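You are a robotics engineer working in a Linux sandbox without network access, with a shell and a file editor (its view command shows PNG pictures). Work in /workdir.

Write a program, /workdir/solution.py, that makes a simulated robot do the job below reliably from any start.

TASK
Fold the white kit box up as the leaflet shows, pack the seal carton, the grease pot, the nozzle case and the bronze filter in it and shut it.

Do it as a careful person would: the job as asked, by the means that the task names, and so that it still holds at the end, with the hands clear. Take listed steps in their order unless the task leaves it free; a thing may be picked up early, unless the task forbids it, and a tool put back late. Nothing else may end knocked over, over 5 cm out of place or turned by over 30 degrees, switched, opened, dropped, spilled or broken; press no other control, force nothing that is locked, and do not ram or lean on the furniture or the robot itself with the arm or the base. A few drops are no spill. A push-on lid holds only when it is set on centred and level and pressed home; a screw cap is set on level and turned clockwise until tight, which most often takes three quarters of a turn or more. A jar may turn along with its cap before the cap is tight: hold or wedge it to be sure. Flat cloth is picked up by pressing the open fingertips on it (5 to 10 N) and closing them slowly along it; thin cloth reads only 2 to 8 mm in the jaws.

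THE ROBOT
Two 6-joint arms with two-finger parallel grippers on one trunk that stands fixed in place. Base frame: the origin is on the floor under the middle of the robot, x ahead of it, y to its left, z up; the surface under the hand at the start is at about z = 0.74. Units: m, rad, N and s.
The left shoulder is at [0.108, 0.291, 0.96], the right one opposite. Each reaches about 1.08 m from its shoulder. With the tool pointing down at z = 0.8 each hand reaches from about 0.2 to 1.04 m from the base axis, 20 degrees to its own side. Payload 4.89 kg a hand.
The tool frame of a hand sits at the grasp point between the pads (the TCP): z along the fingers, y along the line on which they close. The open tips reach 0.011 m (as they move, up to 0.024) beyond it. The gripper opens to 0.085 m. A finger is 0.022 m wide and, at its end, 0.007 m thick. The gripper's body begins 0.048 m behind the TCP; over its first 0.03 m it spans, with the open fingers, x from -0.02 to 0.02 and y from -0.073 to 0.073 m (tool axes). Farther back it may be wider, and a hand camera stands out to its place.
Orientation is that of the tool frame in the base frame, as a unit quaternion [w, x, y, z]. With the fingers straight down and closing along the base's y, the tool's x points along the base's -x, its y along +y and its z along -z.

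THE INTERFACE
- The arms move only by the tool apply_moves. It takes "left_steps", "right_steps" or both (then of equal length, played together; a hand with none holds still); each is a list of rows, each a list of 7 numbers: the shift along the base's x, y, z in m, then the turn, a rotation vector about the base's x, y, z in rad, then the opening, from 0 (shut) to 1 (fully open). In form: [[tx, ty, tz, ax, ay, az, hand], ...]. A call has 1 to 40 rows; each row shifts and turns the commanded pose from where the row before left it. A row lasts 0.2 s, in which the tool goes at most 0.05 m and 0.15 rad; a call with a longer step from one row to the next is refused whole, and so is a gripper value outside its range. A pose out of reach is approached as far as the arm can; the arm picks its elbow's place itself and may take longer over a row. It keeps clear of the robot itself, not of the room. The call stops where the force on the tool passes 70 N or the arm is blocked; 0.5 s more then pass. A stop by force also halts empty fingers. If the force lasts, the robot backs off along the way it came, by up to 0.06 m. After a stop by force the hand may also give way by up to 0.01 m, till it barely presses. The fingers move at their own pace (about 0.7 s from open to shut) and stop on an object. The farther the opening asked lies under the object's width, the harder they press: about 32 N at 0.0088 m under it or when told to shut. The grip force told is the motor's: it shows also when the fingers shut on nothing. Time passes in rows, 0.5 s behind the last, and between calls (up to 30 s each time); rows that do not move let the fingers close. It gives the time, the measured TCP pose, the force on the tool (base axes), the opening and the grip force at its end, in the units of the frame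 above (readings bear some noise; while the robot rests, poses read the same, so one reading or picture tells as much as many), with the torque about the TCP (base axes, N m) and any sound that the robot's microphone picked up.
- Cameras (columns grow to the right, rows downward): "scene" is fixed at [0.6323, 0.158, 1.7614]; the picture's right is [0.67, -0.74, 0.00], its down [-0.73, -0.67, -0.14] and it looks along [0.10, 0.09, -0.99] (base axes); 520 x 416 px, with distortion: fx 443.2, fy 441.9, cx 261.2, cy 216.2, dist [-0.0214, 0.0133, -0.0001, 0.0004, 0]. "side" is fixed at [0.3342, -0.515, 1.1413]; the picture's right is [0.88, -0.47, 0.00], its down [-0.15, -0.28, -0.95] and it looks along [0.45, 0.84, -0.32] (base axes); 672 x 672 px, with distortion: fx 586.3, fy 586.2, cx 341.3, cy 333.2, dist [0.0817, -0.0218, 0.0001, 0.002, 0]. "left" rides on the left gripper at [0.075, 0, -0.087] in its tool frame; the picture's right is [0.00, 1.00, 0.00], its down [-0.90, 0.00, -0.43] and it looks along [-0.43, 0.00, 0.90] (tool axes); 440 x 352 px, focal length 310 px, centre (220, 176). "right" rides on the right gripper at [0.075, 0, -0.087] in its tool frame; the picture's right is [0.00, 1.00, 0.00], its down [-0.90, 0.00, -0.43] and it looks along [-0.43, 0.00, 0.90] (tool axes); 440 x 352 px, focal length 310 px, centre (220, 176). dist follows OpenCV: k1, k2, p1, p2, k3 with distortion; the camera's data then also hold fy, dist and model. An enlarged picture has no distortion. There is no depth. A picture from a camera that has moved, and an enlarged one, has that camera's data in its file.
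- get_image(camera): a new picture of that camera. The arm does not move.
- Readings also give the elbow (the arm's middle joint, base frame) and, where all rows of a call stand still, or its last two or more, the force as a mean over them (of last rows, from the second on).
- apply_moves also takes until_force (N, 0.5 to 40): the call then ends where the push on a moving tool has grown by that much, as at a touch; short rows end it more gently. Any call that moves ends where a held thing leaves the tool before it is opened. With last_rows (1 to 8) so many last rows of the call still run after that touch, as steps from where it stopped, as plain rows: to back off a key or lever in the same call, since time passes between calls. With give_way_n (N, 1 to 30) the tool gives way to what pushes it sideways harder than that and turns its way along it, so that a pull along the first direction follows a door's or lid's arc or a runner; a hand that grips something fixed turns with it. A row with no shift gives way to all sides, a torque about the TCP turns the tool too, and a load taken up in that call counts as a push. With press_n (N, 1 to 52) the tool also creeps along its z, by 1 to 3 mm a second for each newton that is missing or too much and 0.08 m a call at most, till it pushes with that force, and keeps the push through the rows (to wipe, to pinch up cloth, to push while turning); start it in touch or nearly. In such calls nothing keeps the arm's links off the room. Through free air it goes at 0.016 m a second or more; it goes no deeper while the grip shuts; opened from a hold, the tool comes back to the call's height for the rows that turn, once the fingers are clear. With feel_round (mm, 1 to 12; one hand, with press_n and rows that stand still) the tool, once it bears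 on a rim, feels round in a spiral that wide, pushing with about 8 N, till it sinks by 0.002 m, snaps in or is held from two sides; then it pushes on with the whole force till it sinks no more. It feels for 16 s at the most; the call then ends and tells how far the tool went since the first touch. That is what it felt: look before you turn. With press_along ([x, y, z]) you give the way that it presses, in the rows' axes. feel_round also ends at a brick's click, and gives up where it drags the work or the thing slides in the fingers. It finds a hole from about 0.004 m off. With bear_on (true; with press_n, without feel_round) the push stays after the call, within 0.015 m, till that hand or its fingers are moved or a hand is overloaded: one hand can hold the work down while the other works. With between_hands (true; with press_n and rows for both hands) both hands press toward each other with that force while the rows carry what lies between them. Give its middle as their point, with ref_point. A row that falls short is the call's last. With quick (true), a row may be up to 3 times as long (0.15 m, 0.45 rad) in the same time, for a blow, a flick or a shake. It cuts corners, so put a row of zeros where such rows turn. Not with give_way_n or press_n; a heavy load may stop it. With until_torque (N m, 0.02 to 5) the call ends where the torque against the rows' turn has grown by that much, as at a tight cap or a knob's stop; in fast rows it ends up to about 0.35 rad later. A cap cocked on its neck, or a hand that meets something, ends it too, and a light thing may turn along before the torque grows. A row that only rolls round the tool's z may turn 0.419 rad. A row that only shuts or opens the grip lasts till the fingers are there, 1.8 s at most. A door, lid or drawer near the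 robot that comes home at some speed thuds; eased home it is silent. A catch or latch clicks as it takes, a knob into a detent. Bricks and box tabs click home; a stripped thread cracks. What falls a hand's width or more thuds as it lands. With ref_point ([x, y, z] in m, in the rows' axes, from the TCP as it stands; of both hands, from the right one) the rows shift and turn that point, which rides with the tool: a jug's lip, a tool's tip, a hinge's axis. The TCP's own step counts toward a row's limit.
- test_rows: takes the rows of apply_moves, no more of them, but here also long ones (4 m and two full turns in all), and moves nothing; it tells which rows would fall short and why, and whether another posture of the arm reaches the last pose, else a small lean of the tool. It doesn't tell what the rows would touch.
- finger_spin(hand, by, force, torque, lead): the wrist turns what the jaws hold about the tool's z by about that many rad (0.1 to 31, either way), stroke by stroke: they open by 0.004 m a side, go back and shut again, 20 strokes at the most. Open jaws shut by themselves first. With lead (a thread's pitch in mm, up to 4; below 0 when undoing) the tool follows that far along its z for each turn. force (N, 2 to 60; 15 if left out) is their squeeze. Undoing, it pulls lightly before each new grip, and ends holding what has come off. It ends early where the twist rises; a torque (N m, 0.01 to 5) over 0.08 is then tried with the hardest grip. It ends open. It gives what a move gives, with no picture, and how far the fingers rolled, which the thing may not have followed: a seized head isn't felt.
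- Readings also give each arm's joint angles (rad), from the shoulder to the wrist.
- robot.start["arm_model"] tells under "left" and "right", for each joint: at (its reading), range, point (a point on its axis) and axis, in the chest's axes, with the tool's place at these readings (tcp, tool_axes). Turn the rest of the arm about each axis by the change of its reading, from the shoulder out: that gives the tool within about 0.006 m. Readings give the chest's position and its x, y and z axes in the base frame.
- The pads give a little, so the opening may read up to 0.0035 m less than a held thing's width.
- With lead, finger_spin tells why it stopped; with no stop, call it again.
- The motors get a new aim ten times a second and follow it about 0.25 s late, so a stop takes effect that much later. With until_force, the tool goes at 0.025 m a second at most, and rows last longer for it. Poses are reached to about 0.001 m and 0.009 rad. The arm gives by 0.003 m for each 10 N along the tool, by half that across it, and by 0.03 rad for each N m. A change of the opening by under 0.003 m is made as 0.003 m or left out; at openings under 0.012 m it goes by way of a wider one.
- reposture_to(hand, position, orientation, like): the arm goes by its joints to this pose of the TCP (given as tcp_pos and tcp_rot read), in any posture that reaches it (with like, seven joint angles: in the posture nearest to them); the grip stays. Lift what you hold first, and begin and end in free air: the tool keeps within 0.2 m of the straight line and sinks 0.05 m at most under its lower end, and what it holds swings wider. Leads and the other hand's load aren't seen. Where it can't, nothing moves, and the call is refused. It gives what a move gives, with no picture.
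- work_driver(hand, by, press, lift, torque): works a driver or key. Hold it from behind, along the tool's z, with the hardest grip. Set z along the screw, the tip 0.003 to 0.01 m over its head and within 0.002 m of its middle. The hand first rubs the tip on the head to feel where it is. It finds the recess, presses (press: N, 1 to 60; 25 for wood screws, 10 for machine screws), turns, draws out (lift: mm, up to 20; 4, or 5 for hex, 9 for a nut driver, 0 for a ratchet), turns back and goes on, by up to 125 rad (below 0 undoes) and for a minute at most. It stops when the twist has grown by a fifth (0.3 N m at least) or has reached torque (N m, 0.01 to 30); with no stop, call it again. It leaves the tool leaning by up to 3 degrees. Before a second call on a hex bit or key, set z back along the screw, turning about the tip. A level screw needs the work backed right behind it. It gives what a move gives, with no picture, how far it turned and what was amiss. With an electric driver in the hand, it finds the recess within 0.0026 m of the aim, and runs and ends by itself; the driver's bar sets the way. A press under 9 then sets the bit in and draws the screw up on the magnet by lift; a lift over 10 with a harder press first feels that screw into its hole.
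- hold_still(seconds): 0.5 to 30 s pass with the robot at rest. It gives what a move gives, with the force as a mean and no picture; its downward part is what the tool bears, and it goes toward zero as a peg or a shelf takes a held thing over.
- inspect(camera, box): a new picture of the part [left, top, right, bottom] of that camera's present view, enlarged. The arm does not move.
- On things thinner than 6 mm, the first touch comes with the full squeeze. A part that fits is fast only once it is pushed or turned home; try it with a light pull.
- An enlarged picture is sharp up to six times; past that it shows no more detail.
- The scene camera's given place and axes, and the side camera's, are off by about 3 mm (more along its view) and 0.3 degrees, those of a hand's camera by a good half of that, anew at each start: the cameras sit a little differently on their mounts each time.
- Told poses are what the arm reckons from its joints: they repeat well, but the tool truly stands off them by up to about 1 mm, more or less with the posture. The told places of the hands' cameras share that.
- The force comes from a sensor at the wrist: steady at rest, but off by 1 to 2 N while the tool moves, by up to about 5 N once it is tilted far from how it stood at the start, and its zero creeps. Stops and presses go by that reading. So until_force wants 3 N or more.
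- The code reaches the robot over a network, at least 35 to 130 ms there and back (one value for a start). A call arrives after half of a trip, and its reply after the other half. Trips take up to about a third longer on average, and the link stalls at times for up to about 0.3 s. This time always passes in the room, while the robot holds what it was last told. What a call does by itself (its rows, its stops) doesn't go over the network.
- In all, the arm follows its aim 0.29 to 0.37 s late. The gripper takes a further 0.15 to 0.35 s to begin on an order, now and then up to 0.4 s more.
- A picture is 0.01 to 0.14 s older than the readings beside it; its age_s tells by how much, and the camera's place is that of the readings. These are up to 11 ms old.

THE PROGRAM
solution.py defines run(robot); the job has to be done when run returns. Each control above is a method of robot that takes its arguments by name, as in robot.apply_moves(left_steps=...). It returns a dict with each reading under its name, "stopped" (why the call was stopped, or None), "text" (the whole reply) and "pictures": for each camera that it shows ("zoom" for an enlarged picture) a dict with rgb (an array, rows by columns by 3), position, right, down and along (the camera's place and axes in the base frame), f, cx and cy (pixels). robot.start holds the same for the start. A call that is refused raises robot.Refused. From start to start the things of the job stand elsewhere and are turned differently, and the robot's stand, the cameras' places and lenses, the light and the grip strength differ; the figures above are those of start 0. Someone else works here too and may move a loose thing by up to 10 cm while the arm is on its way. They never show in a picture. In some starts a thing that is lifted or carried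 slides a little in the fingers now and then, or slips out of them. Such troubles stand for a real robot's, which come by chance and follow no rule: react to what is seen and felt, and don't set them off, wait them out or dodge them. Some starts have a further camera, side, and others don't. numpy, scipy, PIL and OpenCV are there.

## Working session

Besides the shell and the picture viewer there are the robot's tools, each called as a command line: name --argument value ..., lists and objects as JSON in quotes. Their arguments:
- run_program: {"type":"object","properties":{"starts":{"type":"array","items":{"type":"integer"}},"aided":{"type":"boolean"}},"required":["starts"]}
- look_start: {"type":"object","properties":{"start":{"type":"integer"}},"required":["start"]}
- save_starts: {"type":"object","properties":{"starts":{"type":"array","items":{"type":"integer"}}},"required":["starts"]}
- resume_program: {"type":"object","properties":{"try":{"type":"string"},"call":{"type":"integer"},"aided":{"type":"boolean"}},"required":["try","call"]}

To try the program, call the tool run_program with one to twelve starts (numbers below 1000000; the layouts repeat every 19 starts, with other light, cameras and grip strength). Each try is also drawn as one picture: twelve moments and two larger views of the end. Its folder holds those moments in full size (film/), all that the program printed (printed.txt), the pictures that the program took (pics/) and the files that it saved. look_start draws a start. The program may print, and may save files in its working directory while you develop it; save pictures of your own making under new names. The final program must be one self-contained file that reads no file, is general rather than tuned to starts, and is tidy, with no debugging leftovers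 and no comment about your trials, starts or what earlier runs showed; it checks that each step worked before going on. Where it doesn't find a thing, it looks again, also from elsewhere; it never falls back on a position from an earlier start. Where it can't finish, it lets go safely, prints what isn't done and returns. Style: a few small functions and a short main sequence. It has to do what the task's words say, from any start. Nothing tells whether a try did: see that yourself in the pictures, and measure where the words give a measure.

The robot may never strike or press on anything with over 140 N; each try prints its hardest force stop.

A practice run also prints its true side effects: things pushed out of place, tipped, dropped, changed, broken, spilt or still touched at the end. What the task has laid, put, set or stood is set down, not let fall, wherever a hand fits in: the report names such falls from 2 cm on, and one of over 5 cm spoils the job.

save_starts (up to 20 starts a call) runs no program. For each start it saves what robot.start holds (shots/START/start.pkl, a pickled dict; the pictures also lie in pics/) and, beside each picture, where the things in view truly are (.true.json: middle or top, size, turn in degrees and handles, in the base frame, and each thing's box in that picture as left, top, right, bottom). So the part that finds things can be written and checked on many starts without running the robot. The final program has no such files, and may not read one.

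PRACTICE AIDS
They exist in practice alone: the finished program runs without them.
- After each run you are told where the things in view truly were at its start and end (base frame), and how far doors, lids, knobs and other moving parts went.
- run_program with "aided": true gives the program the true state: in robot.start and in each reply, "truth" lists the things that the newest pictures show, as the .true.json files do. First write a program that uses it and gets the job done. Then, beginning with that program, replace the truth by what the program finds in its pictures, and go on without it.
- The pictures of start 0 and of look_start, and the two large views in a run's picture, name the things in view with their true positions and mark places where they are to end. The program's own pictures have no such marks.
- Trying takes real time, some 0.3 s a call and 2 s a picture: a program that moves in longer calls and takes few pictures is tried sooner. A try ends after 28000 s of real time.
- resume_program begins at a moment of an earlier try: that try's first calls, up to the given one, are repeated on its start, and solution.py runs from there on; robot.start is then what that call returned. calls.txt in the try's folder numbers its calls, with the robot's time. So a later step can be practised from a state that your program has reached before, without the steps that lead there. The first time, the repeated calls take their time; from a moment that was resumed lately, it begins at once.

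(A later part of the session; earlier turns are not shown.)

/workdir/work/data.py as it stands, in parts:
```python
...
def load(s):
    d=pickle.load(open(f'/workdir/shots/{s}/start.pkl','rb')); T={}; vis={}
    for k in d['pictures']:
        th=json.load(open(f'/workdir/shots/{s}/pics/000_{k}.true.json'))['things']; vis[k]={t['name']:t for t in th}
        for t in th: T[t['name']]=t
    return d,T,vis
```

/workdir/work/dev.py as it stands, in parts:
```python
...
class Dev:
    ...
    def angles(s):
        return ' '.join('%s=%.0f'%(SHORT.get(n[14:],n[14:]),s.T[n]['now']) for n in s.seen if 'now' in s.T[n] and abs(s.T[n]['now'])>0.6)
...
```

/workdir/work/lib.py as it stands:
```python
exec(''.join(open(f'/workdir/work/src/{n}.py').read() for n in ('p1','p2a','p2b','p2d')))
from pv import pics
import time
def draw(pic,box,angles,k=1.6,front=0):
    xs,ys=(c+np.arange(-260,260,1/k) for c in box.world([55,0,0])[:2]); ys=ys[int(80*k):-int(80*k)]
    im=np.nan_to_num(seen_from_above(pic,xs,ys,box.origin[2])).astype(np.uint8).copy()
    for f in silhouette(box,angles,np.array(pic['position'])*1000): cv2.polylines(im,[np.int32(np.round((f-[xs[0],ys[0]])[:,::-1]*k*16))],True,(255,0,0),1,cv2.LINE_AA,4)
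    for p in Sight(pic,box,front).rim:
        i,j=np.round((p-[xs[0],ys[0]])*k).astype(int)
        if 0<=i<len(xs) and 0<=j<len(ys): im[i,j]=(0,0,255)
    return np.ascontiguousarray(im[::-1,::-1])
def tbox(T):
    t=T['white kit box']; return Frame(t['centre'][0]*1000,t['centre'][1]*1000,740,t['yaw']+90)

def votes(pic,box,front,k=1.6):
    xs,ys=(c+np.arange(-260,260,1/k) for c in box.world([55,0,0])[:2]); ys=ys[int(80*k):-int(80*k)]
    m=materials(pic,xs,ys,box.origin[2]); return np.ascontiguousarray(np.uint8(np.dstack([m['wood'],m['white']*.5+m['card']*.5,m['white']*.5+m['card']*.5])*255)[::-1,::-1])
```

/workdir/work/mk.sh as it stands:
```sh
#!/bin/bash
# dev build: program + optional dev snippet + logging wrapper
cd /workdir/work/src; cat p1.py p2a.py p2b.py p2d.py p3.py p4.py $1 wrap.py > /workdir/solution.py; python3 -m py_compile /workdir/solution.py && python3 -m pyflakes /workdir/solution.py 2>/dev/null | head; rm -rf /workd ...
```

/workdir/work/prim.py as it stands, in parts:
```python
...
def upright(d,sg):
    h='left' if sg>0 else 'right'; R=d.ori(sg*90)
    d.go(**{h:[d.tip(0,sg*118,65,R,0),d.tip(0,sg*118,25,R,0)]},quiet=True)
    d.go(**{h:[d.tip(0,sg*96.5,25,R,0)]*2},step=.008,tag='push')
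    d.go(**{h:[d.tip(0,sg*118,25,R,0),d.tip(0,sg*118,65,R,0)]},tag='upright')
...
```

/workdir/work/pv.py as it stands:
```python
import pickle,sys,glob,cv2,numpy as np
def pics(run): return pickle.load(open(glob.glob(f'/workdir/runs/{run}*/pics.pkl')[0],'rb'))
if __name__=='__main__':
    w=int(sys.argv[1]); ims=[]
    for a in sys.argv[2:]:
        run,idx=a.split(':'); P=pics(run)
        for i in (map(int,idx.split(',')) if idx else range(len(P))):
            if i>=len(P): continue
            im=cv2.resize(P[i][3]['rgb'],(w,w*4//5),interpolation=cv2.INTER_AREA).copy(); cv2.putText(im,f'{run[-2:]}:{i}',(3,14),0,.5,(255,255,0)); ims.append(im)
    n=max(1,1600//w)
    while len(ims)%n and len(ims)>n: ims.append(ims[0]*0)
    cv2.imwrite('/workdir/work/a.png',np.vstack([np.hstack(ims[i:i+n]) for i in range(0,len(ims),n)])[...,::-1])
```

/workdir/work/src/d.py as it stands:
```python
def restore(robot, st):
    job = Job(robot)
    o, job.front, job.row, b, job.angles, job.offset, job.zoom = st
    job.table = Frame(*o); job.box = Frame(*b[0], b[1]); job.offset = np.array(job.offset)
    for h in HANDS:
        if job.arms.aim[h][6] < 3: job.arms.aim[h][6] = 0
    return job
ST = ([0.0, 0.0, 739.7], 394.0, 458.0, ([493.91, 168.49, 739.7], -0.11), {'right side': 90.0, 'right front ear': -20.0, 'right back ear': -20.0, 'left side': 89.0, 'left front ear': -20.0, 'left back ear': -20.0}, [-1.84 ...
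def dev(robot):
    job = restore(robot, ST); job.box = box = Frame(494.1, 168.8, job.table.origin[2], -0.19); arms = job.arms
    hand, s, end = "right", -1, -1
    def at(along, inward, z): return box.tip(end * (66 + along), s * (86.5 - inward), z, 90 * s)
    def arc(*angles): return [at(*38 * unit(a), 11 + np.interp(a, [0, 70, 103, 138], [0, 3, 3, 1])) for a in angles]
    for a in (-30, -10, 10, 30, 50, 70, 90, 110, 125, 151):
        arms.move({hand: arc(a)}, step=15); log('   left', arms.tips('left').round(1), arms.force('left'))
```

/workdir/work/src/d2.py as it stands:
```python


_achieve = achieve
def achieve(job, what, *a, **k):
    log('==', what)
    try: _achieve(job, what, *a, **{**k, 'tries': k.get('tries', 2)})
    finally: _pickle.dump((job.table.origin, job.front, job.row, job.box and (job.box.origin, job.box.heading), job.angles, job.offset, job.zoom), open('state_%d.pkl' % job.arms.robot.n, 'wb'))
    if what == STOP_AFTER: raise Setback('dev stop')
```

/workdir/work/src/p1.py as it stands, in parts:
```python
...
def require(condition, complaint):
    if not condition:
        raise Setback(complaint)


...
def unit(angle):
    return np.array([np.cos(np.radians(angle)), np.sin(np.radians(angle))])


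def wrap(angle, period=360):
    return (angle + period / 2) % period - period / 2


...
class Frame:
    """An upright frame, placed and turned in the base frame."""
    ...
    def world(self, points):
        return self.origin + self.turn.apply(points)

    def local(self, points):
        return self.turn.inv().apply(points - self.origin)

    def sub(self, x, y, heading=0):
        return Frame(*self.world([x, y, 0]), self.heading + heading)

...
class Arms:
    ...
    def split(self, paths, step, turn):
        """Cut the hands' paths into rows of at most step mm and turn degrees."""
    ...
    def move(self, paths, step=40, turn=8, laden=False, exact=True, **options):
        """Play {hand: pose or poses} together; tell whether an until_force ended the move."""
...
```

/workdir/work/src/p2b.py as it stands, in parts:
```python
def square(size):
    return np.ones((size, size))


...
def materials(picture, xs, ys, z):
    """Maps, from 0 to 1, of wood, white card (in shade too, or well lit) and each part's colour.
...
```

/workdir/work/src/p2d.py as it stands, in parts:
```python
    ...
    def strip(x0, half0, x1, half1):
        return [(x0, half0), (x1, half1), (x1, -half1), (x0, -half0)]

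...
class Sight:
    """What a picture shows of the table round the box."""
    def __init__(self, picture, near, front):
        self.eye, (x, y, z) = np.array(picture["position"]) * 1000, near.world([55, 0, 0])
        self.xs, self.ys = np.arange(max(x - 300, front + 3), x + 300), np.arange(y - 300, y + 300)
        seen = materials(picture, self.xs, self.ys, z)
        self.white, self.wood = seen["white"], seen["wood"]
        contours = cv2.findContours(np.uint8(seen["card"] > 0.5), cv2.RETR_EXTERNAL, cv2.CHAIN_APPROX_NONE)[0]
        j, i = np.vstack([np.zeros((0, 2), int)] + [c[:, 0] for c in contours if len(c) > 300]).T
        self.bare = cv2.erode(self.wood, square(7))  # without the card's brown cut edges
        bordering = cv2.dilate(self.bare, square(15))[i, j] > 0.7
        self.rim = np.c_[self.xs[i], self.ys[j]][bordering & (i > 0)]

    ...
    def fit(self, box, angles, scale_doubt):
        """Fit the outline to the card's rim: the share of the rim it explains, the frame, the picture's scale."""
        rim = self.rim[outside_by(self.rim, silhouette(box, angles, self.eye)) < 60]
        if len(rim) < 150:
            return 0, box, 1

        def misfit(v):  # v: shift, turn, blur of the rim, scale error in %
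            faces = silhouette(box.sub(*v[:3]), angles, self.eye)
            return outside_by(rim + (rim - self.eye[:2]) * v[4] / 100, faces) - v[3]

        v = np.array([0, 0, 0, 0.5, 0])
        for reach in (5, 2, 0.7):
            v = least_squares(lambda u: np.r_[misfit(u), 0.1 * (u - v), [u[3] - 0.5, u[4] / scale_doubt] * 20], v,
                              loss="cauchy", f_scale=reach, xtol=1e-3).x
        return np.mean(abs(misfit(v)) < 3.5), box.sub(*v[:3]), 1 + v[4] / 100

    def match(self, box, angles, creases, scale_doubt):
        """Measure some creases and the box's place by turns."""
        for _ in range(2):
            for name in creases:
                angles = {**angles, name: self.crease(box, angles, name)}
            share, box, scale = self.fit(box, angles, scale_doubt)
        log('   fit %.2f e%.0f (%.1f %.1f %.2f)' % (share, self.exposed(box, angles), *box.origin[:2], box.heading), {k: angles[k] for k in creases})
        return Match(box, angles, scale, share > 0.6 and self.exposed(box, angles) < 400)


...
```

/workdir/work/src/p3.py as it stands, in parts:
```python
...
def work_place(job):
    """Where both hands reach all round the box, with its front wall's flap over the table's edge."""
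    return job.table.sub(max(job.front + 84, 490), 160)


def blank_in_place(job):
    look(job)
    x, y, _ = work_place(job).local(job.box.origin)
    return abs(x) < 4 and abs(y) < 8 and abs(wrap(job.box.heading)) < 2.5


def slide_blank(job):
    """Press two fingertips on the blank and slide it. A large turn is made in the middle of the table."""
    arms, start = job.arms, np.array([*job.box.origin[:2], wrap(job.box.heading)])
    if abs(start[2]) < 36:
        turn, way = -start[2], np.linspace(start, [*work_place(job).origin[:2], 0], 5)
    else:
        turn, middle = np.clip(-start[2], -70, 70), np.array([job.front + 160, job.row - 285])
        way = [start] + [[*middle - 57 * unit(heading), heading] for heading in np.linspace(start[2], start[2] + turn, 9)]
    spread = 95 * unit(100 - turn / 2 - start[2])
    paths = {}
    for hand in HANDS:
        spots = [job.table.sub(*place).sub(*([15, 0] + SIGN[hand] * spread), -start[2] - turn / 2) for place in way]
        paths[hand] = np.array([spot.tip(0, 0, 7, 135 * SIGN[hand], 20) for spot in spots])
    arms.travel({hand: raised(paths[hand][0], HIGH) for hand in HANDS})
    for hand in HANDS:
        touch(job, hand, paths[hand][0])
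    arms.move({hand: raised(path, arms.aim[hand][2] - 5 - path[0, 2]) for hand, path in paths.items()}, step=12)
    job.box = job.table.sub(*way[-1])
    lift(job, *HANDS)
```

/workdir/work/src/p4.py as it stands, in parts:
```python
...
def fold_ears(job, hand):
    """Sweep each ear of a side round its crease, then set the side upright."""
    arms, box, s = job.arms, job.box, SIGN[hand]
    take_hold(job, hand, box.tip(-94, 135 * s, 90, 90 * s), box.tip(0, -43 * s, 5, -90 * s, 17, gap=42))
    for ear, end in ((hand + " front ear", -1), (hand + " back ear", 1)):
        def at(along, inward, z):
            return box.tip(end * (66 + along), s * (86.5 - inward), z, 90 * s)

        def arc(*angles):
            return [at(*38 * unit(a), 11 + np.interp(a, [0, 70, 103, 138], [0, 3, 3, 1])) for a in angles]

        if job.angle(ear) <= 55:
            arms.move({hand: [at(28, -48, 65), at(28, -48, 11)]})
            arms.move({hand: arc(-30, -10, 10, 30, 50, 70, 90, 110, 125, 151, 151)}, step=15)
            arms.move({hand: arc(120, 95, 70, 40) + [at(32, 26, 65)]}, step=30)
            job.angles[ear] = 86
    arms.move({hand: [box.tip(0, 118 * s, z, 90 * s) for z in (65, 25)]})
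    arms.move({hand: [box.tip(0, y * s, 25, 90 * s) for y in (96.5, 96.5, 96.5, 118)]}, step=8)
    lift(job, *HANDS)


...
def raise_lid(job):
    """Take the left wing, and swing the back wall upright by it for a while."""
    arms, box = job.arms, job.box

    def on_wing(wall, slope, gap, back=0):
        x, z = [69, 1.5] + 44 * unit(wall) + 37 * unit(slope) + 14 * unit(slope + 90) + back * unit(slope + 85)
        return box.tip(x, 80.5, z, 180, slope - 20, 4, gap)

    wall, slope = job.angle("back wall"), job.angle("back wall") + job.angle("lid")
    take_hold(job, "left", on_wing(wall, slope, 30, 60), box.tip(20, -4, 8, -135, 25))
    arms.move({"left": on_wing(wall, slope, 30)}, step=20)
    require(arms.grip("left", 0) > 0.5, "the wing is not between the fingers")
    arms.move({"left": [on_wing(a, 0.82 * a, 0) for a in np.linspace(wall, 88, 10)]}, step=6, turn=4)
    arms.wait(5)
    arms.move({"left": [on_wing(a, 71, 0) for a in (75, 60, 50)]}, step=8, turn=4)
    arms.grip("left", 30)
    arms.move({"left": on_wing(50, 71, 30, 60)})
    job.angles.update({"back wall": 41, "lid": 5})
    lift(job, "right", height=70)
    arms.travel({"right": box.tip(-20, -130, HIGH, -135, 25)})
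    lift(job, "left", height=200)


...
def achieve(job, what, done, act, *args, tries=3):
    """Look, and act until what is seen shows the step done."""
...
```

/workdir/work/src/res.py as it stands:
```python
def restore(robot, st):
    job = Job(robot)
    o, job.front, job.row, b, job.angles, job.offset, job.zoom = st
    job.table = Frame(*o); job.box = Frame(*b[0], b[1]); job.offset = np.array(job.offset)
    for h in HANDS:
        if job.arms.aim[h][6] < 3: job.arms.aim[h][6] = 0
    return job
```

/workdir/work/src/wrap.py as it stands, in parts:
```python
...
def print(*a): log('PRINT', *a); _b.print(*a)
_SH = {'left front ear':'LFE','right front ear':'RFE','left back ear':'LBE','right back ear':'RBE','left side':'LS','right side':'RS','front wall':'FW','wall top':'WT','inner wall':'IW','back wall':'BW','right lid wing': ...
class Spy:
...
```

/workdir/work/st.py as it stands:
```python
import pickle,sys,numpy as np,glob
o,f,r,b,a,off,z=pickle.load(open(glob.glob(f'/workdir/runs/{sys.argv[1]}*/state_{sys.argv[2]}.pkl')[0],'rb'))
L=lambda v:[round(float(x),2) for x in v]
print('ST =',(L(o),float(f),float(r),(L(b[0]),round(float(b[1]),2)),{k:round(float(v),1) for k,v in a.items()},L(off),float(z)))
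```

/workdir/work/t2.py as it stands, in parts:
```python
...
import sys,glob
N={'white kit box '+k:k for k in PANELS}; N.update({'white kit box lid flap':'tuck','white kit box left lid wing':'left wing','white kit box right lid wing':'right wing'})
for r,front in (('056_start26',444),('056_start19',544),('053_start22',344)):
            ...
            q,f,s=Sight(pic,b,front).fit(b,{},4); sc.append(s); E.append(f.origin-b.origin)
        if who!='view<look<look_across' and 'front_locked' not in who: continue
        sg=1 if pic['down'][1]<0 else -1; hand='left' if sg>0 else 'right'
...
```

View /workdir/work/a.png

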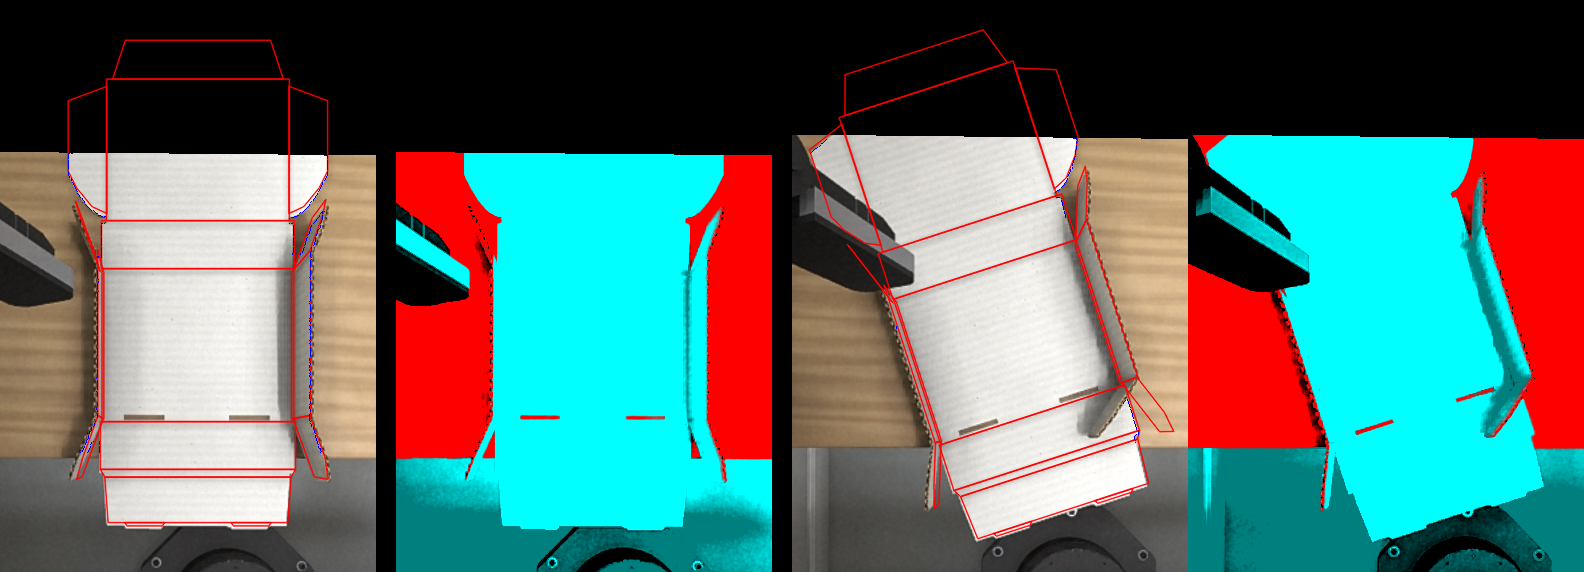

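```bash
cd /workdir/work; nproc; cat > ev.py <<'E'
import sys
exec(open('lib.py').read())
log=lambda *a:None
import pickle,glob,multiprocessing as mp
NM={'right lid wing':'right wing','left lid wing':'left wing','lid flap':'tuck'}
def rimof(s,seen,keys):
    out=[]
    for k in keys:
        contours = cv2.findContours(np.uint8(seen[k] > 0.5), cv2.RETR_EXTERNAL, cv2.CHAIN_APPROX_NONE)[0]
        j, i = np.vstack([np.zeros((0, 2), int)] + [c[:, 0] for c in contours if len(c) > 300]).T
        b = cv2.dilate(s.bare, square(15))[i, j] > 0.7
        out.append(np.c_[s.xs[i], s.ys[j]][b & (i > 0)])
    return np.vstack(out)
def one(d):
    cv2.setNumThreads(1)
    st=sorted(glob.glob(d+'/state_*.pkl'),key=lambda s:int(s.split('_')[-1][:-4]))
    if len(st)<3: return []
    o,f,r,b,a,off,z=pickle.load(open(st[-1],'rb')); n0=int(st[1].split('_')[-1][:-4])+5
    A={}; R=[]
    for k,(n,who,cam,p,T) in enumerate(pickle.load(open(d+'/pics.pkl','rb'))):
        for nm,t in T.items():
            if 'now' in t: A[NM.get(nm[14:],nm[14:])]=t['now']
        if not who.startswith('view<look') or n<n0 or 'white kit box' not in T: continue
        c=np.degrees(np.arctan2(p['right'][1],p['right'][0]))+90
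        p=dict(p); p['position']=p['position']+Frame(0,0,0,c-90).world(off)/1000; p['f']/=z
        tb=tbox(T); tb=Frame(*tb.origin[:2],o[2],tb.heading); s=Sight(p,tb,f); seen=materials(p,s.xs,s.ys,o[2]); row=[d[-10:],k]
        for keys in (['card'],['white'],['card','white']):
            s.rim=rimof(s,seen,keys); sh,bx,_=s.fit(tb.sub(2,-2,.5),A,.1)
            row.append([len(s.rim),sh,*tb.local(bx.origin)[:2],wrap(bx.heading-tb.heading)])
        R.append(row)
    return R
with mp.Pool() as P: R=sum(P.map(one,sorted(glob.glob('/workdir/runs/06[24]*')+glob.glob('/workdir/runs/05[79]*'))),[])
pickle.dump(R,open('ev.pkl','wb'))
np.set_printoptions(precision=2,suppress=True)
for v in range(3):
    X=np.array([r[2+v] for r in R]); print(v,len(X),'n',np.percentile(X[:,0],[0,1,5,50]),'share',np.percentile(X[:,1],[0,1,5,50]),'mean',X[:,2:].mean(0),'sd',X[:,2:].std(0),'p99',np.percentile(abs(X[:,2:]-X[:,2:].mean(0)),99,axis=0),'max',abs(X[:,2:]).max(0))
E
OMP_NUM_THREADS=1 timeout 570 python3 ev.py
```

```text
2
0 346 n [135.  192.5 361.  600. ] share [0.   0.2  0.76 1.  ] mean [-0.85 -0.08  0.14] sd [2.85 2.26 1.15] p99 [14.89 11.14  5.96] max [17.92 12.87  9.31]
1 346 n [351.   363.45 467.75 787.  ] share [0.41 0.64 0.72 0.98] mean [-0.81  0.3  -0.11] sd [2.63 2.07 0.42] p99 [14.86 10.7   1.85] max [17.92 13.47  2.05]
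2 346 n [ 490.    559.55  869.75 1334.5 ] share [0.46 0.65 0.74 0.98] mean [-0.96  0.2  -0.04] sd [2.74 2.18 0.85] p99 [15.18 11.02  2.16] max [19.84 15.74  9.35]
```

```bash
cd /workdir/work; cat > t2.py <<'E'
import pickle,numpy as np
np.set_printoptions(precision=1,suppress=True,linewidth=200)
R=pickle.load(open('ev.pkl','rb'))
X=np.array([r[2:] for r in R])
for v in range(3):
    E=X[:,v,2:]; m=np.median(E,0); print(v,m,np.percentile(abs(E-m),[50,80,90],axis=0).ravel())
d=np.linalg.norm(X[:,0,2:4]-X[:,1,2:4],axis=1)
for i in np.argsort(-d)[:14]: print(R[i][:2],X[i,0],X[i,1])
E
python3 t2.py
```

```text
0 [-0.3 -0.2  0. ] [0.8 0.6 0.2 1.6 1.3 0.5 2.4 1.8 0.6]
1 [-0.4  0.2 -0.1] [1.  0.5 0.2 1.9 1.1 0.4 2.5 1.3 0.5]
2 [-0.5  0.1 -0.1] [0.9 0.5 0.2 1.9 1.1 0.4 2.4 1.5 0.6]
['64_start21', 88] [595.    0.9 -15.8  -4.9  -0.3] [872.    0.4   7.5  10.7   2. ]
['64_start21', 50] [359.    0.6  -3.6  -9.3   9.3] [626.    0.6  -1.    1.1   0.6]
['64_start20', 63] [494.    0.8  -7.6   5.2   4.4] [680.    0.7  -2.3  -0.9  -0.5]
['59_start19', 48] [568.    0.7  -9.6   6.5   7.1] [1055.     0.7   -3.8    1.    -0.3]
['59_start19', 52] [524.    0.7  -8.1   4.9   4.8] [787.    0.7  -2.   -0.1  -0.3]
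['59_start19', 62] [519.    0.8  -8.4   5.3   4.6] [782.    0.7  -2.3   0.4  -0.3]
['62_start26', 50] [549.    0.5   5.3  -6.8   7.5] [787.    0.5   5.3   1.   -0. ]
['59_start19', 75] [514.    0.7  -8.6   4.8   4.7] [789.    0.7  -2.6   0.2  -0.2]
['59_start19', 71] [518.    0.8  -8.4   4.8   4.8] [786.    0.7  -2.7   0.4  -0.2]
['59_start19', 57] [530.    0.8  -6.8   5.1   4.7] [797.    0.7  -2.   -0.2  -0.2]
['59_start19', 66] [518.    0.8  -7.5   4.8   4.9] [782.    0.7  -2.6   0.4  -0.2]
['57_start22', 51] [581.    0.7   0.   -0.8  -0. ] [1057.     0.7    5.    -3.9    0.1]
['59_start26', 30] [817.    0.8   1.4  10.9  -1.8] [864.    0.8  -4.1   9.3  -1.7]
['64_start24', 55] [624.    0.5   2.2  -0.2   8. ] [820.    0.7  -3.    0.2   0.2]
```

```bash
cd /workdir/work; sed -e 's/or n<n0 or/or n>=n0 or/; s/if len(st)<3: return/if len(st)<2: return/; s/ev.pkl/ev2.pkl/; s/s.fit(tb.sub(2,-2,.5),A,.1)/s.fit(tb.sub(2,-2,.5),{},.1)/' ev.py > ev2.py; OMP_NUM_THREADS=1 timeout 570 python3 ev2.py; cat > t2.py <<'E'
import pickle,numpy as np
np.set_printoptions(precision=2,suppress=True,linewidth=200)
for fn in ('ev.pkl','ev2.pkl'):
    R=pickle.load(open(fn,'rb'))
    X=np.array([r[2:] for r in R]); d=X[:,0,1]-X[:,1,1]
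    for i in np.argsort(-d)[:7]: print(R[i][:2],X[i,0],X[i,1])
E
python3 t2.py
```

```text
0 109 n [772.   778.08 875.4  901.  ] share [0.53 0.78 0.83 1.  ] mean [-0.5  -1.05  0.03] sd [1.91 3.73 0.74] p99 [ 7.62 17.18  0.98] max [11.79 18.39  6.96]
1 109 n [876.   882.32 889.8  921.  ] share [0.52 0.66 0.76 0.99] mean [-0.57 -1.06  0.03] sd [2.12 3.75 0.74] p99 [ 8.68 16.91  0.98] max [11.8  18.39  6.93]
2 109 n [1720.  1726.4 1755.2 1820. ] share [0.52 0.68 0.79 0.99] mean [-0.47 -1.08  0.02] sd [1.91 3.89 0.74] p99 [ 8.51 17.87  0.98] max [11.79 19.62  6.97]
['64_start21', 88] [595.     0.86 -15.75  -4.91  -0.31] [872.     0.41   7.53  10.74   1.98]
['64_start29', 57] [439.     0.88   1.1   -0.16   0.04] [845.     0.63   0.43   0.79   0.05]
['59_start35', 37] [262.     1.     0.35  -0.4   -0.45] [412.     0.83   0.05   0.05  -0.57]
['64_start24', 37] [611.     1.    -2.09   0.32   0.15] [762.     0.85  -2.12   0.32   0.16]
['57_start19', 34] [430.     1.    -1.08  -0.54   0.14] [676.     0.85  -1.65  -0.12   0.01]
['59_start19', 30] [405.     0.99  -0.99  -0.12   0.02] [636.     0.86  -1.59   0.34  -0.1 ]
['59_start19', 28] [606.     1.    -2.14  -0.28   0.04] [703.     0.88  -2.19  -0.28   0.05]
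['59_start26', 19] [772.     0.84  -8.09 -16.99   0.72] [948.     0.7   -9.2  -17.99   0.53]
['59_start26', 21] [780.     0.83  -8.13 -16.49   0.38] [958.     0.71  -8.12 -16.52   0.38]
['59_start26', 23] [779.     0.78  -2.05 -18.39   0.38] [955.     0.66  -2.08 -18.39   0.37]
['59_start26', 20] [778.     0.78  -2.78 -18.34   0.43] [953.     0.69  -9.26 -17.68   0.4 ]
['59_start26', 22] [805.     0.83 -11.79 -11.23   1.03] [921.     0.76 -11.8  -11.22   1.04]
['62_start32', 33] [1111.      1.     -1.56    0.61   -0.11] [1255.      0.93   -1.55    0.6    -0.1 ]
['64_start29', 18] [1376.      0.86    1.99    0.93   -0.28] [1496.      0.8     1.99    0.92   -0.28]
```

```bash
cd /workdir/work; for r in ../runs/062_start35 ../runs/062_start26 ../runs/064_start2[0149]; do grep "fit" $r/log.txt | tail -2 | tr '\n' ' '; grep -o "LID=[-0-9]*\|BW=[-0-9]*" $r/log.txt | tail -4 | tr '\n' ' '; echo; done; python3 pv.py 400 062_start35:$(grep -c PIC ../runs/062_start35/log.txt | awk '{print $1-1}') 064_start21:88 064_start29:57 064_start29:$(grep -c PIC ../runs/064_start29/log.txt | awk '{print $1-1}')
```

```text
   fit 1.00 e2 (640.4 163.5 2.12) {'back wall': 41, 'lid': 7}    fit 1.00 e28 (641.8 169.4 2.53) {'lid': 88} BW=87 LID=90 LID=91 LID=93 
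   fit 1.00 e167 (534.6 158.7 0.31) {'back wall': 37, 'lid': 6}    fit 1.00 e11 (534.7 159.6 0.04) {'lid': 89} LID=88 LID=90 LID=92 BW=87 
   fit 1.00 e5 (589.0 160.8 -1.17) {'back wall': 38, 'lid': 9}    fit 1.00 e24 (590.0 165.7 -1.48) {'lid': 90} LID=84 BW=87 LID=91 LID=93 
   fit 1.00 e1 (536.2 159.5 0.64) {'back wall': 43, 'lid': 3}    fit 1.00 e26 (538.1 164.3 0.58) {'lid': 89} LID=85 LID=91 LID=92 LID=93 
   fit 1.00 e9 (540.7 161.4 2.18) {'back wall': 41, 'lid': 7}    fit 1.00 e0 (541.3 162.9 2.47) {'lid': 90} LID=85 BW=87 LID=91 LID=93 
   fit 1.00 e2 (500.5 163.2 -2.05) {'back wall': 42, 'lid': 5}    fit 1.00 e1 (501.3 165.3 -1.83) {'lid': 89} LID=90 LID=91 BW=87 LID=92 
```

View /workdir/work/a.png

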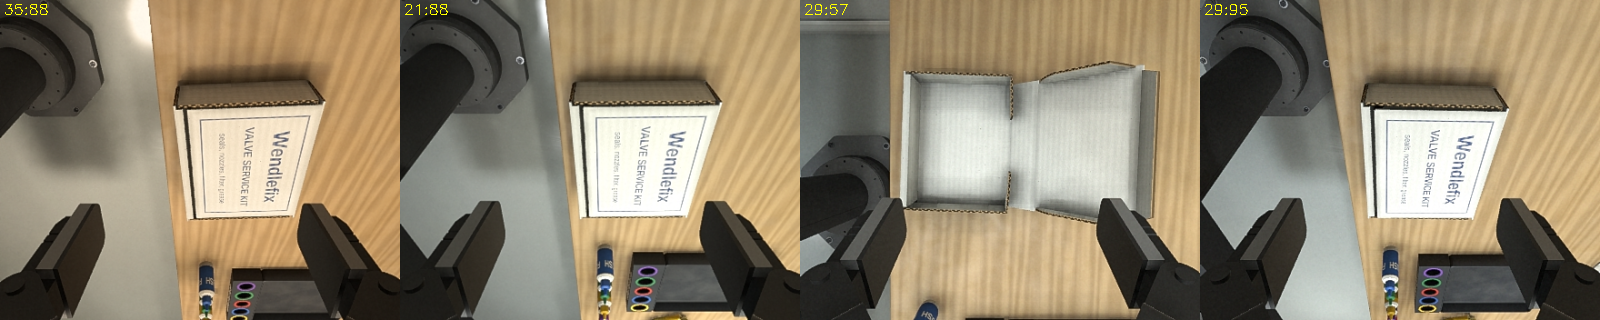

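```bash
cd /workdir/work; python3 - <<'E'
p=open('src/p2d.py').read()
old=p[p.index('        contours = cv2.findContours(np.uint8(seen["card"]'):p.index('        self.bare = ')]
p=p.replace(old,'''        contours = [contour[:, 0] for kind in ("card", "white")
                    for contour in cv2.findContours(np.uint8(seen[kind] > 0.5), cv2.RETR_EXTERNAL, cv2.CHAIN_APPROX_NONE)[0]]
        j, i = np.vstack([np.zeros((0, 2), int)] + [contour for contour in contours if len(contour) > 300]).T
''')
p=p.replace("share > 0.6 and self.exposed","share > 0.55 and self.exposed")
p=p.replace("[u[3] - 0.5, u[4] / scale_doubt] * 20]","[u[3] - 0.5, u[4] / scale_doubt] * 40]")
open('src/p2d.py','w').write(p)
p=open('src/p4.py').read()
p=p.replace('''            return [at(*38 * unit(a), 11 + np.interp(a, [0, 70, 103, 138], [0, 3, 3, 1])) for a in angles]''','''            return [at(*38 * unit(a), np.interp(a, [10, 90, 110, 140], [11, 18, 18, 14])) for a in angles]''')
p=p.replace('''            arms.move({hand: arc(-30, -10, 10, 30, 50, 70, 90, 110, 125, 151, 151)}, step=15)
''','''            caught = arms.move({hand: arc(-30, -10, 10, 30, 50, 70, 90, 110, 125)}, step=15, until_force=7)
            require(not caught, "an ear caught on the base")
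            arms.move({hand: arc(151, 151)}, step=10)
''')
p=p.replace('''"""Sweep each ear of a side round its crease, then set the side upright."""''','''"""Sweep each ear round its crease, rising so that it clears the base's slots, then set the side upright."""''')
open('src/p4.py','w').write(p)
p=open('src/p3.py').read()
old=p[p.index('    if abs(start[2]) < 36:'):p.index('    else:\n        turn, middle')]
p=p.replace(old,'''    if abs(start[2]) < 36:
        error = [*work_place(job).origin[:2], 0] - start
        way = np.linspace(start, start + error + np.clip(error, [-2, -2, -3], [2, 2, 3]), 5)  # the fingertips slip a bit
        turn = error[2]
''')
p=p.replace("abs(wrap(job.box.heading)) < 2.5","abs(wrap(job.box.heading)) < 3")
open('src/p3.py','w').write(p)
E
for r in ../runs/062_start35 ../runs/062_start26 ../runs/064_start2[01459]; do sed -n '/== slide/,/== fold/p' $r/log.txt | grep "fit 1\|fit 0.9" | uniq | grep -o "(.*)" | tr '\n' ' '; echo; done
(cat src/res.py; python3 st.py 064_start25 114; cat <<'E'
def dev(robot):
    job = restore(robot, ST); job.angles.update({'left side': 90, 'left front ear': -22, 'left back ear': -22})
    for hand in ("right", "left"):
        achieve(job, f"fold the {hand} ears in", ears_in, fold_ears, hand)
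E
) > src/d.py; ./mk.sh d.py
```

```text
(658.5 164.5 9.40) (640.7 161.0 4.88) (635.3 161.0 3.08) (633.7 160.7 2.42) (633.2 159.8 2.46) (633.7 160.8 2.40) 
(555.1 148.8 -1.80) (533.2 158.7 -0.50) (527.6 159.3 -0.37) (529.1 157.6 -0.36) (527.2 159.1 -0.31) 
(671.6 154.9 -26.67) (608.3 165.7 -11.46) (591.9 163.2 -5.86) (588.6 161.7 -4.00) (586.4 161.1 -3.18) (585.4 160.7 -2.76) (584.9 160.3 -2.59) (582.9 160.8 -1.51) (584.7 155.2 -1.49) (583.0 161.0 -1.55) 
(559.0 164.6 0.67) (534.2 161.7 0.05) (531.6 160.5 -0.01) (528.9 156.8 0.03) (531.3 160.7 -0.05) 
(626.2 208.6 22.08) (551.3 164.4 7.37) (536.4 160.9 3.74) (533.4 160.8 2.80) (533.1 161.0 2.75) (532.8 160.9 2.64) (532.3 160.6 2.48) (532.2 160.8 2.32) (531.7 160.8 1.99) (534.8 159.2 2.01) (531.7 160.5 2.01) 
(508.3 194.4 0.49) (493.7 166.7 -0.17) (490.2 168.5 -0.17) (493.8 166.8 -0.19) 
(516.1 173.9 -9.53) (499.8 164.4 -4.70) (495.6 162.3 -3.24) (495.4 161.9 -3.06) (494.6 161.2 -2.78) (494.2 161.2 -2.58) (494.0 161.5 -2.37) (493.5 161.0 -2.12) (492.7 157.7 -2.16) (493.2 160.8 -2.17) 
```

resume_program --try "064_start25" --call 142 --aided true

```text
start 25: the program ran to its end; ended at 460 s after 48 calls; force stops 0; side effects: none; picture: runs/066_start25/film.png
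truly, at the start (base frame, m): white kit box middle [0.507, 0.195, 0.741], turned -90.0 degrees; seal carton middle [0.558, 0.423, 0.749], turned 97.0 degrees; white kit box inside top [0.509, 0.195, 0.743], turned -90.0 degrees; grease pot middle [0.456, 0.372, 0.75], turned 35.0 degrees; nozzle case middle [0.618, 0.023, 0.749], turned -130.0 degrees; bronze filter middle [0.458, 0.002, 0.751], turned -62.0 degrees; blue flush bottle middle [0.453, -0.074, 0.782], turned 22.0 degrees; green primer bottle middle [0.453, -0.132, 0.777], turned 22.0 degrees; yellow oil bottle middle [0.453, -0.19, 0.779], turned 22.0 degrees; black caddy middle [0.635, -0.19, 0.753], turned 0.0 degrees; white kit box left front ear middle [0.414, 0.302, 0.741], turned to -0.0 degrees (shut 90.0, open 0.0); white kit box right back ear middle [0.598, 0.088, 0.741], turned to 0.0 degrees (shut 90.0, open 0.0); white kit box right side middle [0.508, 0.087, 0.741], turned to 0.0 degrees (shut 90.0, open 0.0); white kit box left side middle [0.506, 0.303, 0.741], turned to 0.0 degrees (shut 90.0, open 0.0); purple threadlocker bottle middle [0.453, -0.248, 0.775], turned 22.0 degrees; white kit box right front ear middle [0.415, 0.086, 0.741], turned to -0.0 degrees (shut 90.0, open 0.0)
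truly, at the end (base frame, m): white kit box middle [0.495, 0.169, 0.741], turned -90.0 degrees; seal carton middle [0.444, 0.453, 0.749], turned 90.0 degrees; white kit box inside top [0.497, 0.169, 0.743], turned -90.0 degrees; grease pot middle [0.524, 0.457, 0.75], turned 66.0 degrees; nozzle case middle [0.603, 0.455, 0.749], turned -90.0 degrees; bronze filter middle [0.682, 0.457, 0.751], turned -77.0 degrees; yellow oil bottle middle [0.453, -0.19, 0.779], turned 22.0 degrees; purple threadlocker bottle middle [0.453, -0.248, 0.775], turned 22.0 degrees; green primer bottle middle [0.453, -0.132, 0.777], turned 22.0 degrees; red sealant bottle middle [0.453, -0.306, 0.775], turned 22.0 degrees; white kit box right back ear middle [0.56, 0.106, 0.763], turned to 91.3 degrees (shut 90.0, open 0.0); white kit box right side middle [0.495, 0.082, 0.763], turned to 89.3 degrees (shut 90.0, open 0.0); blue flush bottle middle [0.453, -0.074, 0.782], turned 22.0 degrees; white kit box right front ear middle [0.428, 0.11, 0.763], turned to 87.0 degrees (shut 90.0, open 0.0); black caddy middle [0.635, -0.19, 0.753], turned 0.0 degrees; white kit box back wall middle [0.586, 0.169, 0.742], turned to 0.0 degrees (shut 90.0, open 0.0)
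truly, parts that move: white kit box left front ear turns from 90 (shut) to 0 (open) degrees: -0 at the start, -47.8 to 168.2 on the way, 86.9 at the end; white kit box right back ear turns from 90 (shut) to 0 (open) degrees: 0 at the start, -42.2 to 170.3 on the way, 91.3 at the end; white kit box right side turns from 90 (shut) to 0 (open) degrees: 0 at the start, 0 to 149.9 on the way, 89.3 at the end; white kit box left side turns from 90 (shut) to 0 (open) degrees: 0 at the start, 0 to 151.3 on the way, 90.3 at the end; white kit box right front ear turns from 90 (shut) to 0 (open) degrees: -0 at the start, -42.3 to 169.3 on the way, 87 at the end; white kit box left back ear turns from 90 (shut) to 0 (open) degrees: 0 at the start, -47.7 to 168.8 on the way, 86.9 at the end; white kit box front wall turns from 90 (shut) to 0 (open) degrees: -0 at the start, -0 to 0.1 on the way, 0.1 at the end; white kit box wall top turns from 90 (shut) to 0 (open) degrees: -0 at the start, -0 to -0 on the way, -0 at the end
```

```bash
cd /workdir/work; W=130 ./lg 066 "" 50
```

```text
   fit 1.00 e0 (494.1 168.4 -0.19) {'right front ear': -22}
   fit 0.98 e0 (493.8 169.0 -0.25) {'right side': 89, 'right back ear': -21}
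8 366s hold_down<take_hold<fold_ears L(-0 44 4.8)F(-3 -2 29)g44 | 
9 367s fold_ears<dev R(-96 -134 10.5)F(-0 -0 -0)g0 | 
10 373s fold_ears<dev R(-46 -56 16.3)F(-0 0 -0)g0 | RS=87 RFE=144
11 375s fold_ears<dev R(-34 -69 14.0)F(-1 1 -0)g0 | RS=83 RFE=169
12 376s fold_ears<dev R(-100 -61 65.5)F(1 0 -1)g0 | RFE=87
13 379s fold_ears<dev R(92 -135 11.5)F(-0 0 -0)g0 | 
14 386s fold_ears<dev R(43 -57 15.7)F(1 0 -0)g0 | RS=85 RBE=147
15 388s fold_ears<dev R(31 -69 14.1)F(0 1 -1)g0 | RS=83 RBE=170
16 390s fold_ears<dev R(96 -62 65.2)F(0 -0 -1)g0 | RBE=91
17 391s fold_ears<dev R(-2 -119 24.7)F(0 -0 -0)g0 | 
18 393s fold_ears<dev R(-1 -119 25.0)F(1 0 -1)g0 | RS=89
   fit 0.99 e6 (493.5 169.5 -0.45) {'right front ear': 80}
   fit 0.97 e0 (493.9 169.8 -0.32) {'right side': 89, 'right back ear': 86}
   fit 1.00 e4 (493.8 169.6 -0.28) {'left front ear': -26}
   fit 0.99 e0 (494.3 169.3 -0.24) {'left side': 89, 'left back ear': -26}
32 425s hold_down<take_hold<fold_ears R(0 -42 5.5)F(-5 -2 30)g44 | 
33 426s fold_ears<dev L(-94 135 10.9)F(-1 0 1)g0 | 
34 432s fold_ears<dev L(-45 56 16.1)F(-1 -1 0)g0 | LFE=144 LS=87
35 434s fold_ears<dev L(-34 69 14.3)F(-2 -1 -0)g0 | LFE=168 LS=84
36 436s fold_ears<dev L(-99 61 65.5)F(-0 -0 -1)g0 | LFE=87 LS=83
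37 438s fold_ears<dev L(94 135 10.9)F(-1 0 1)g0 | 
38 444s fold_ears<dev L(43 56 16.8)F(-0 -1 1)g0 | LS=87 LBE=145
39 445s fold_ears<dev L(32 68 14.6)F(-0 -1 0)g0 | LS=84 LBE=169
40 447s fold_ears<dev L(97 60 65.1)F(-1 -0 0)g0 | LBE=87
41 449s fold_ears<dev L(-0 118 25.7)F(-1 -1 0)g0 | 
42 451s fold_ears<dev L(-0 118 25.5)F(-1 -1 1)g0 | LS=90
   fit 0.98 e3 (493.9 169.0 -0.22) {'left front ear': 79}
   fit 0.99 e0 (495.0 168.9 -0.05) {'left side': 89, 'left back ear': 85}
```

```bash
cd /workdir/work; cat > th.py <<'E'
import re,sys,glob,collections,ast
D=collections.defaultdict(list); S=[];E=[]
for pat in sys.argv[1:]:
  for f in sorted(glob.glob(f'/workdir/runs/{pat}*/log.txt')):
    sec=None; last={}
    def flush():
        for k,v in last.items(): D[re.sub('left |right ','',sec[:16]+'/'+k)].append(v)
    for l in open(f):
        if l.startswith('=='):
            flush(); sec=l[3:].strip().replace('left ','').replace('right ',''); last={}
            if sec.startswith('pack'): sec='pack'
        elif l.startswith('   fit'):
            last.update(ast.literal_eval(l[l.index('{'):]))
            if sec and 'slide' not in sec: S.append(float(l.split()[1])); E.append(float(l.split()[2][1:]))
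    flush()
for k,v in D.items(): print(k,sorted(v)[:8],'..',max(v))
print(sorted(S)[:8],sorted(E)[-8:])
E
python3 th.py 062 064; cd src; (cat d2.py; echo 'STOP_AFTER = ""') > d.py; ../mk.sh d.py
```

```text
fold the side up/side [88, 89, 89, 89, 89, 89, 89, 89] .. 91
fold the ears in/front ear [29, 77, 78, 78, 79, 79, 79, 79] .. 81
fold the ears in/side [88, 88, 88, 89, 89, 89, 89, 89] .. 91
fold the ears in/back ear [-21, 85, 85, 86, 86, 86, 86, 86] .. 86
lock the front w/front wall [9, 85, 86, 87, 88, 89, 90] .. 90
fold the wing up/wing [95, 97, 97, 97, 97, 97, 97, 97] .. 98
fold the tuck up/tuck [53, 54, 55, 57, 57, 57] .. 57
raise the lid/back wall [34, 36, 38, 38, 38, 40] .. 40
raise the lid/lid [4, 5, 5, 5, 5, 5] .. 5
pack/back wall [36, 36, 37, 37, 38, 39, 39, 40] .. 43
pack/lid [2, 4, 4, 4, 5, 5, 5, 5] .. 9
shut the lid/back wall [37, 38, 41, 41, 42, 43] .. 43
shut the lid/lid [88, 89, 89, 89, 90, 90] .. 90
[0.0, 0.0, 0.0, 0.0, 0.0, 0.0, 0.0, 0.0] [81.0, 84.0, 134.0, 150.0, 167.0, 370.0, 382.0, 6844.0]
```

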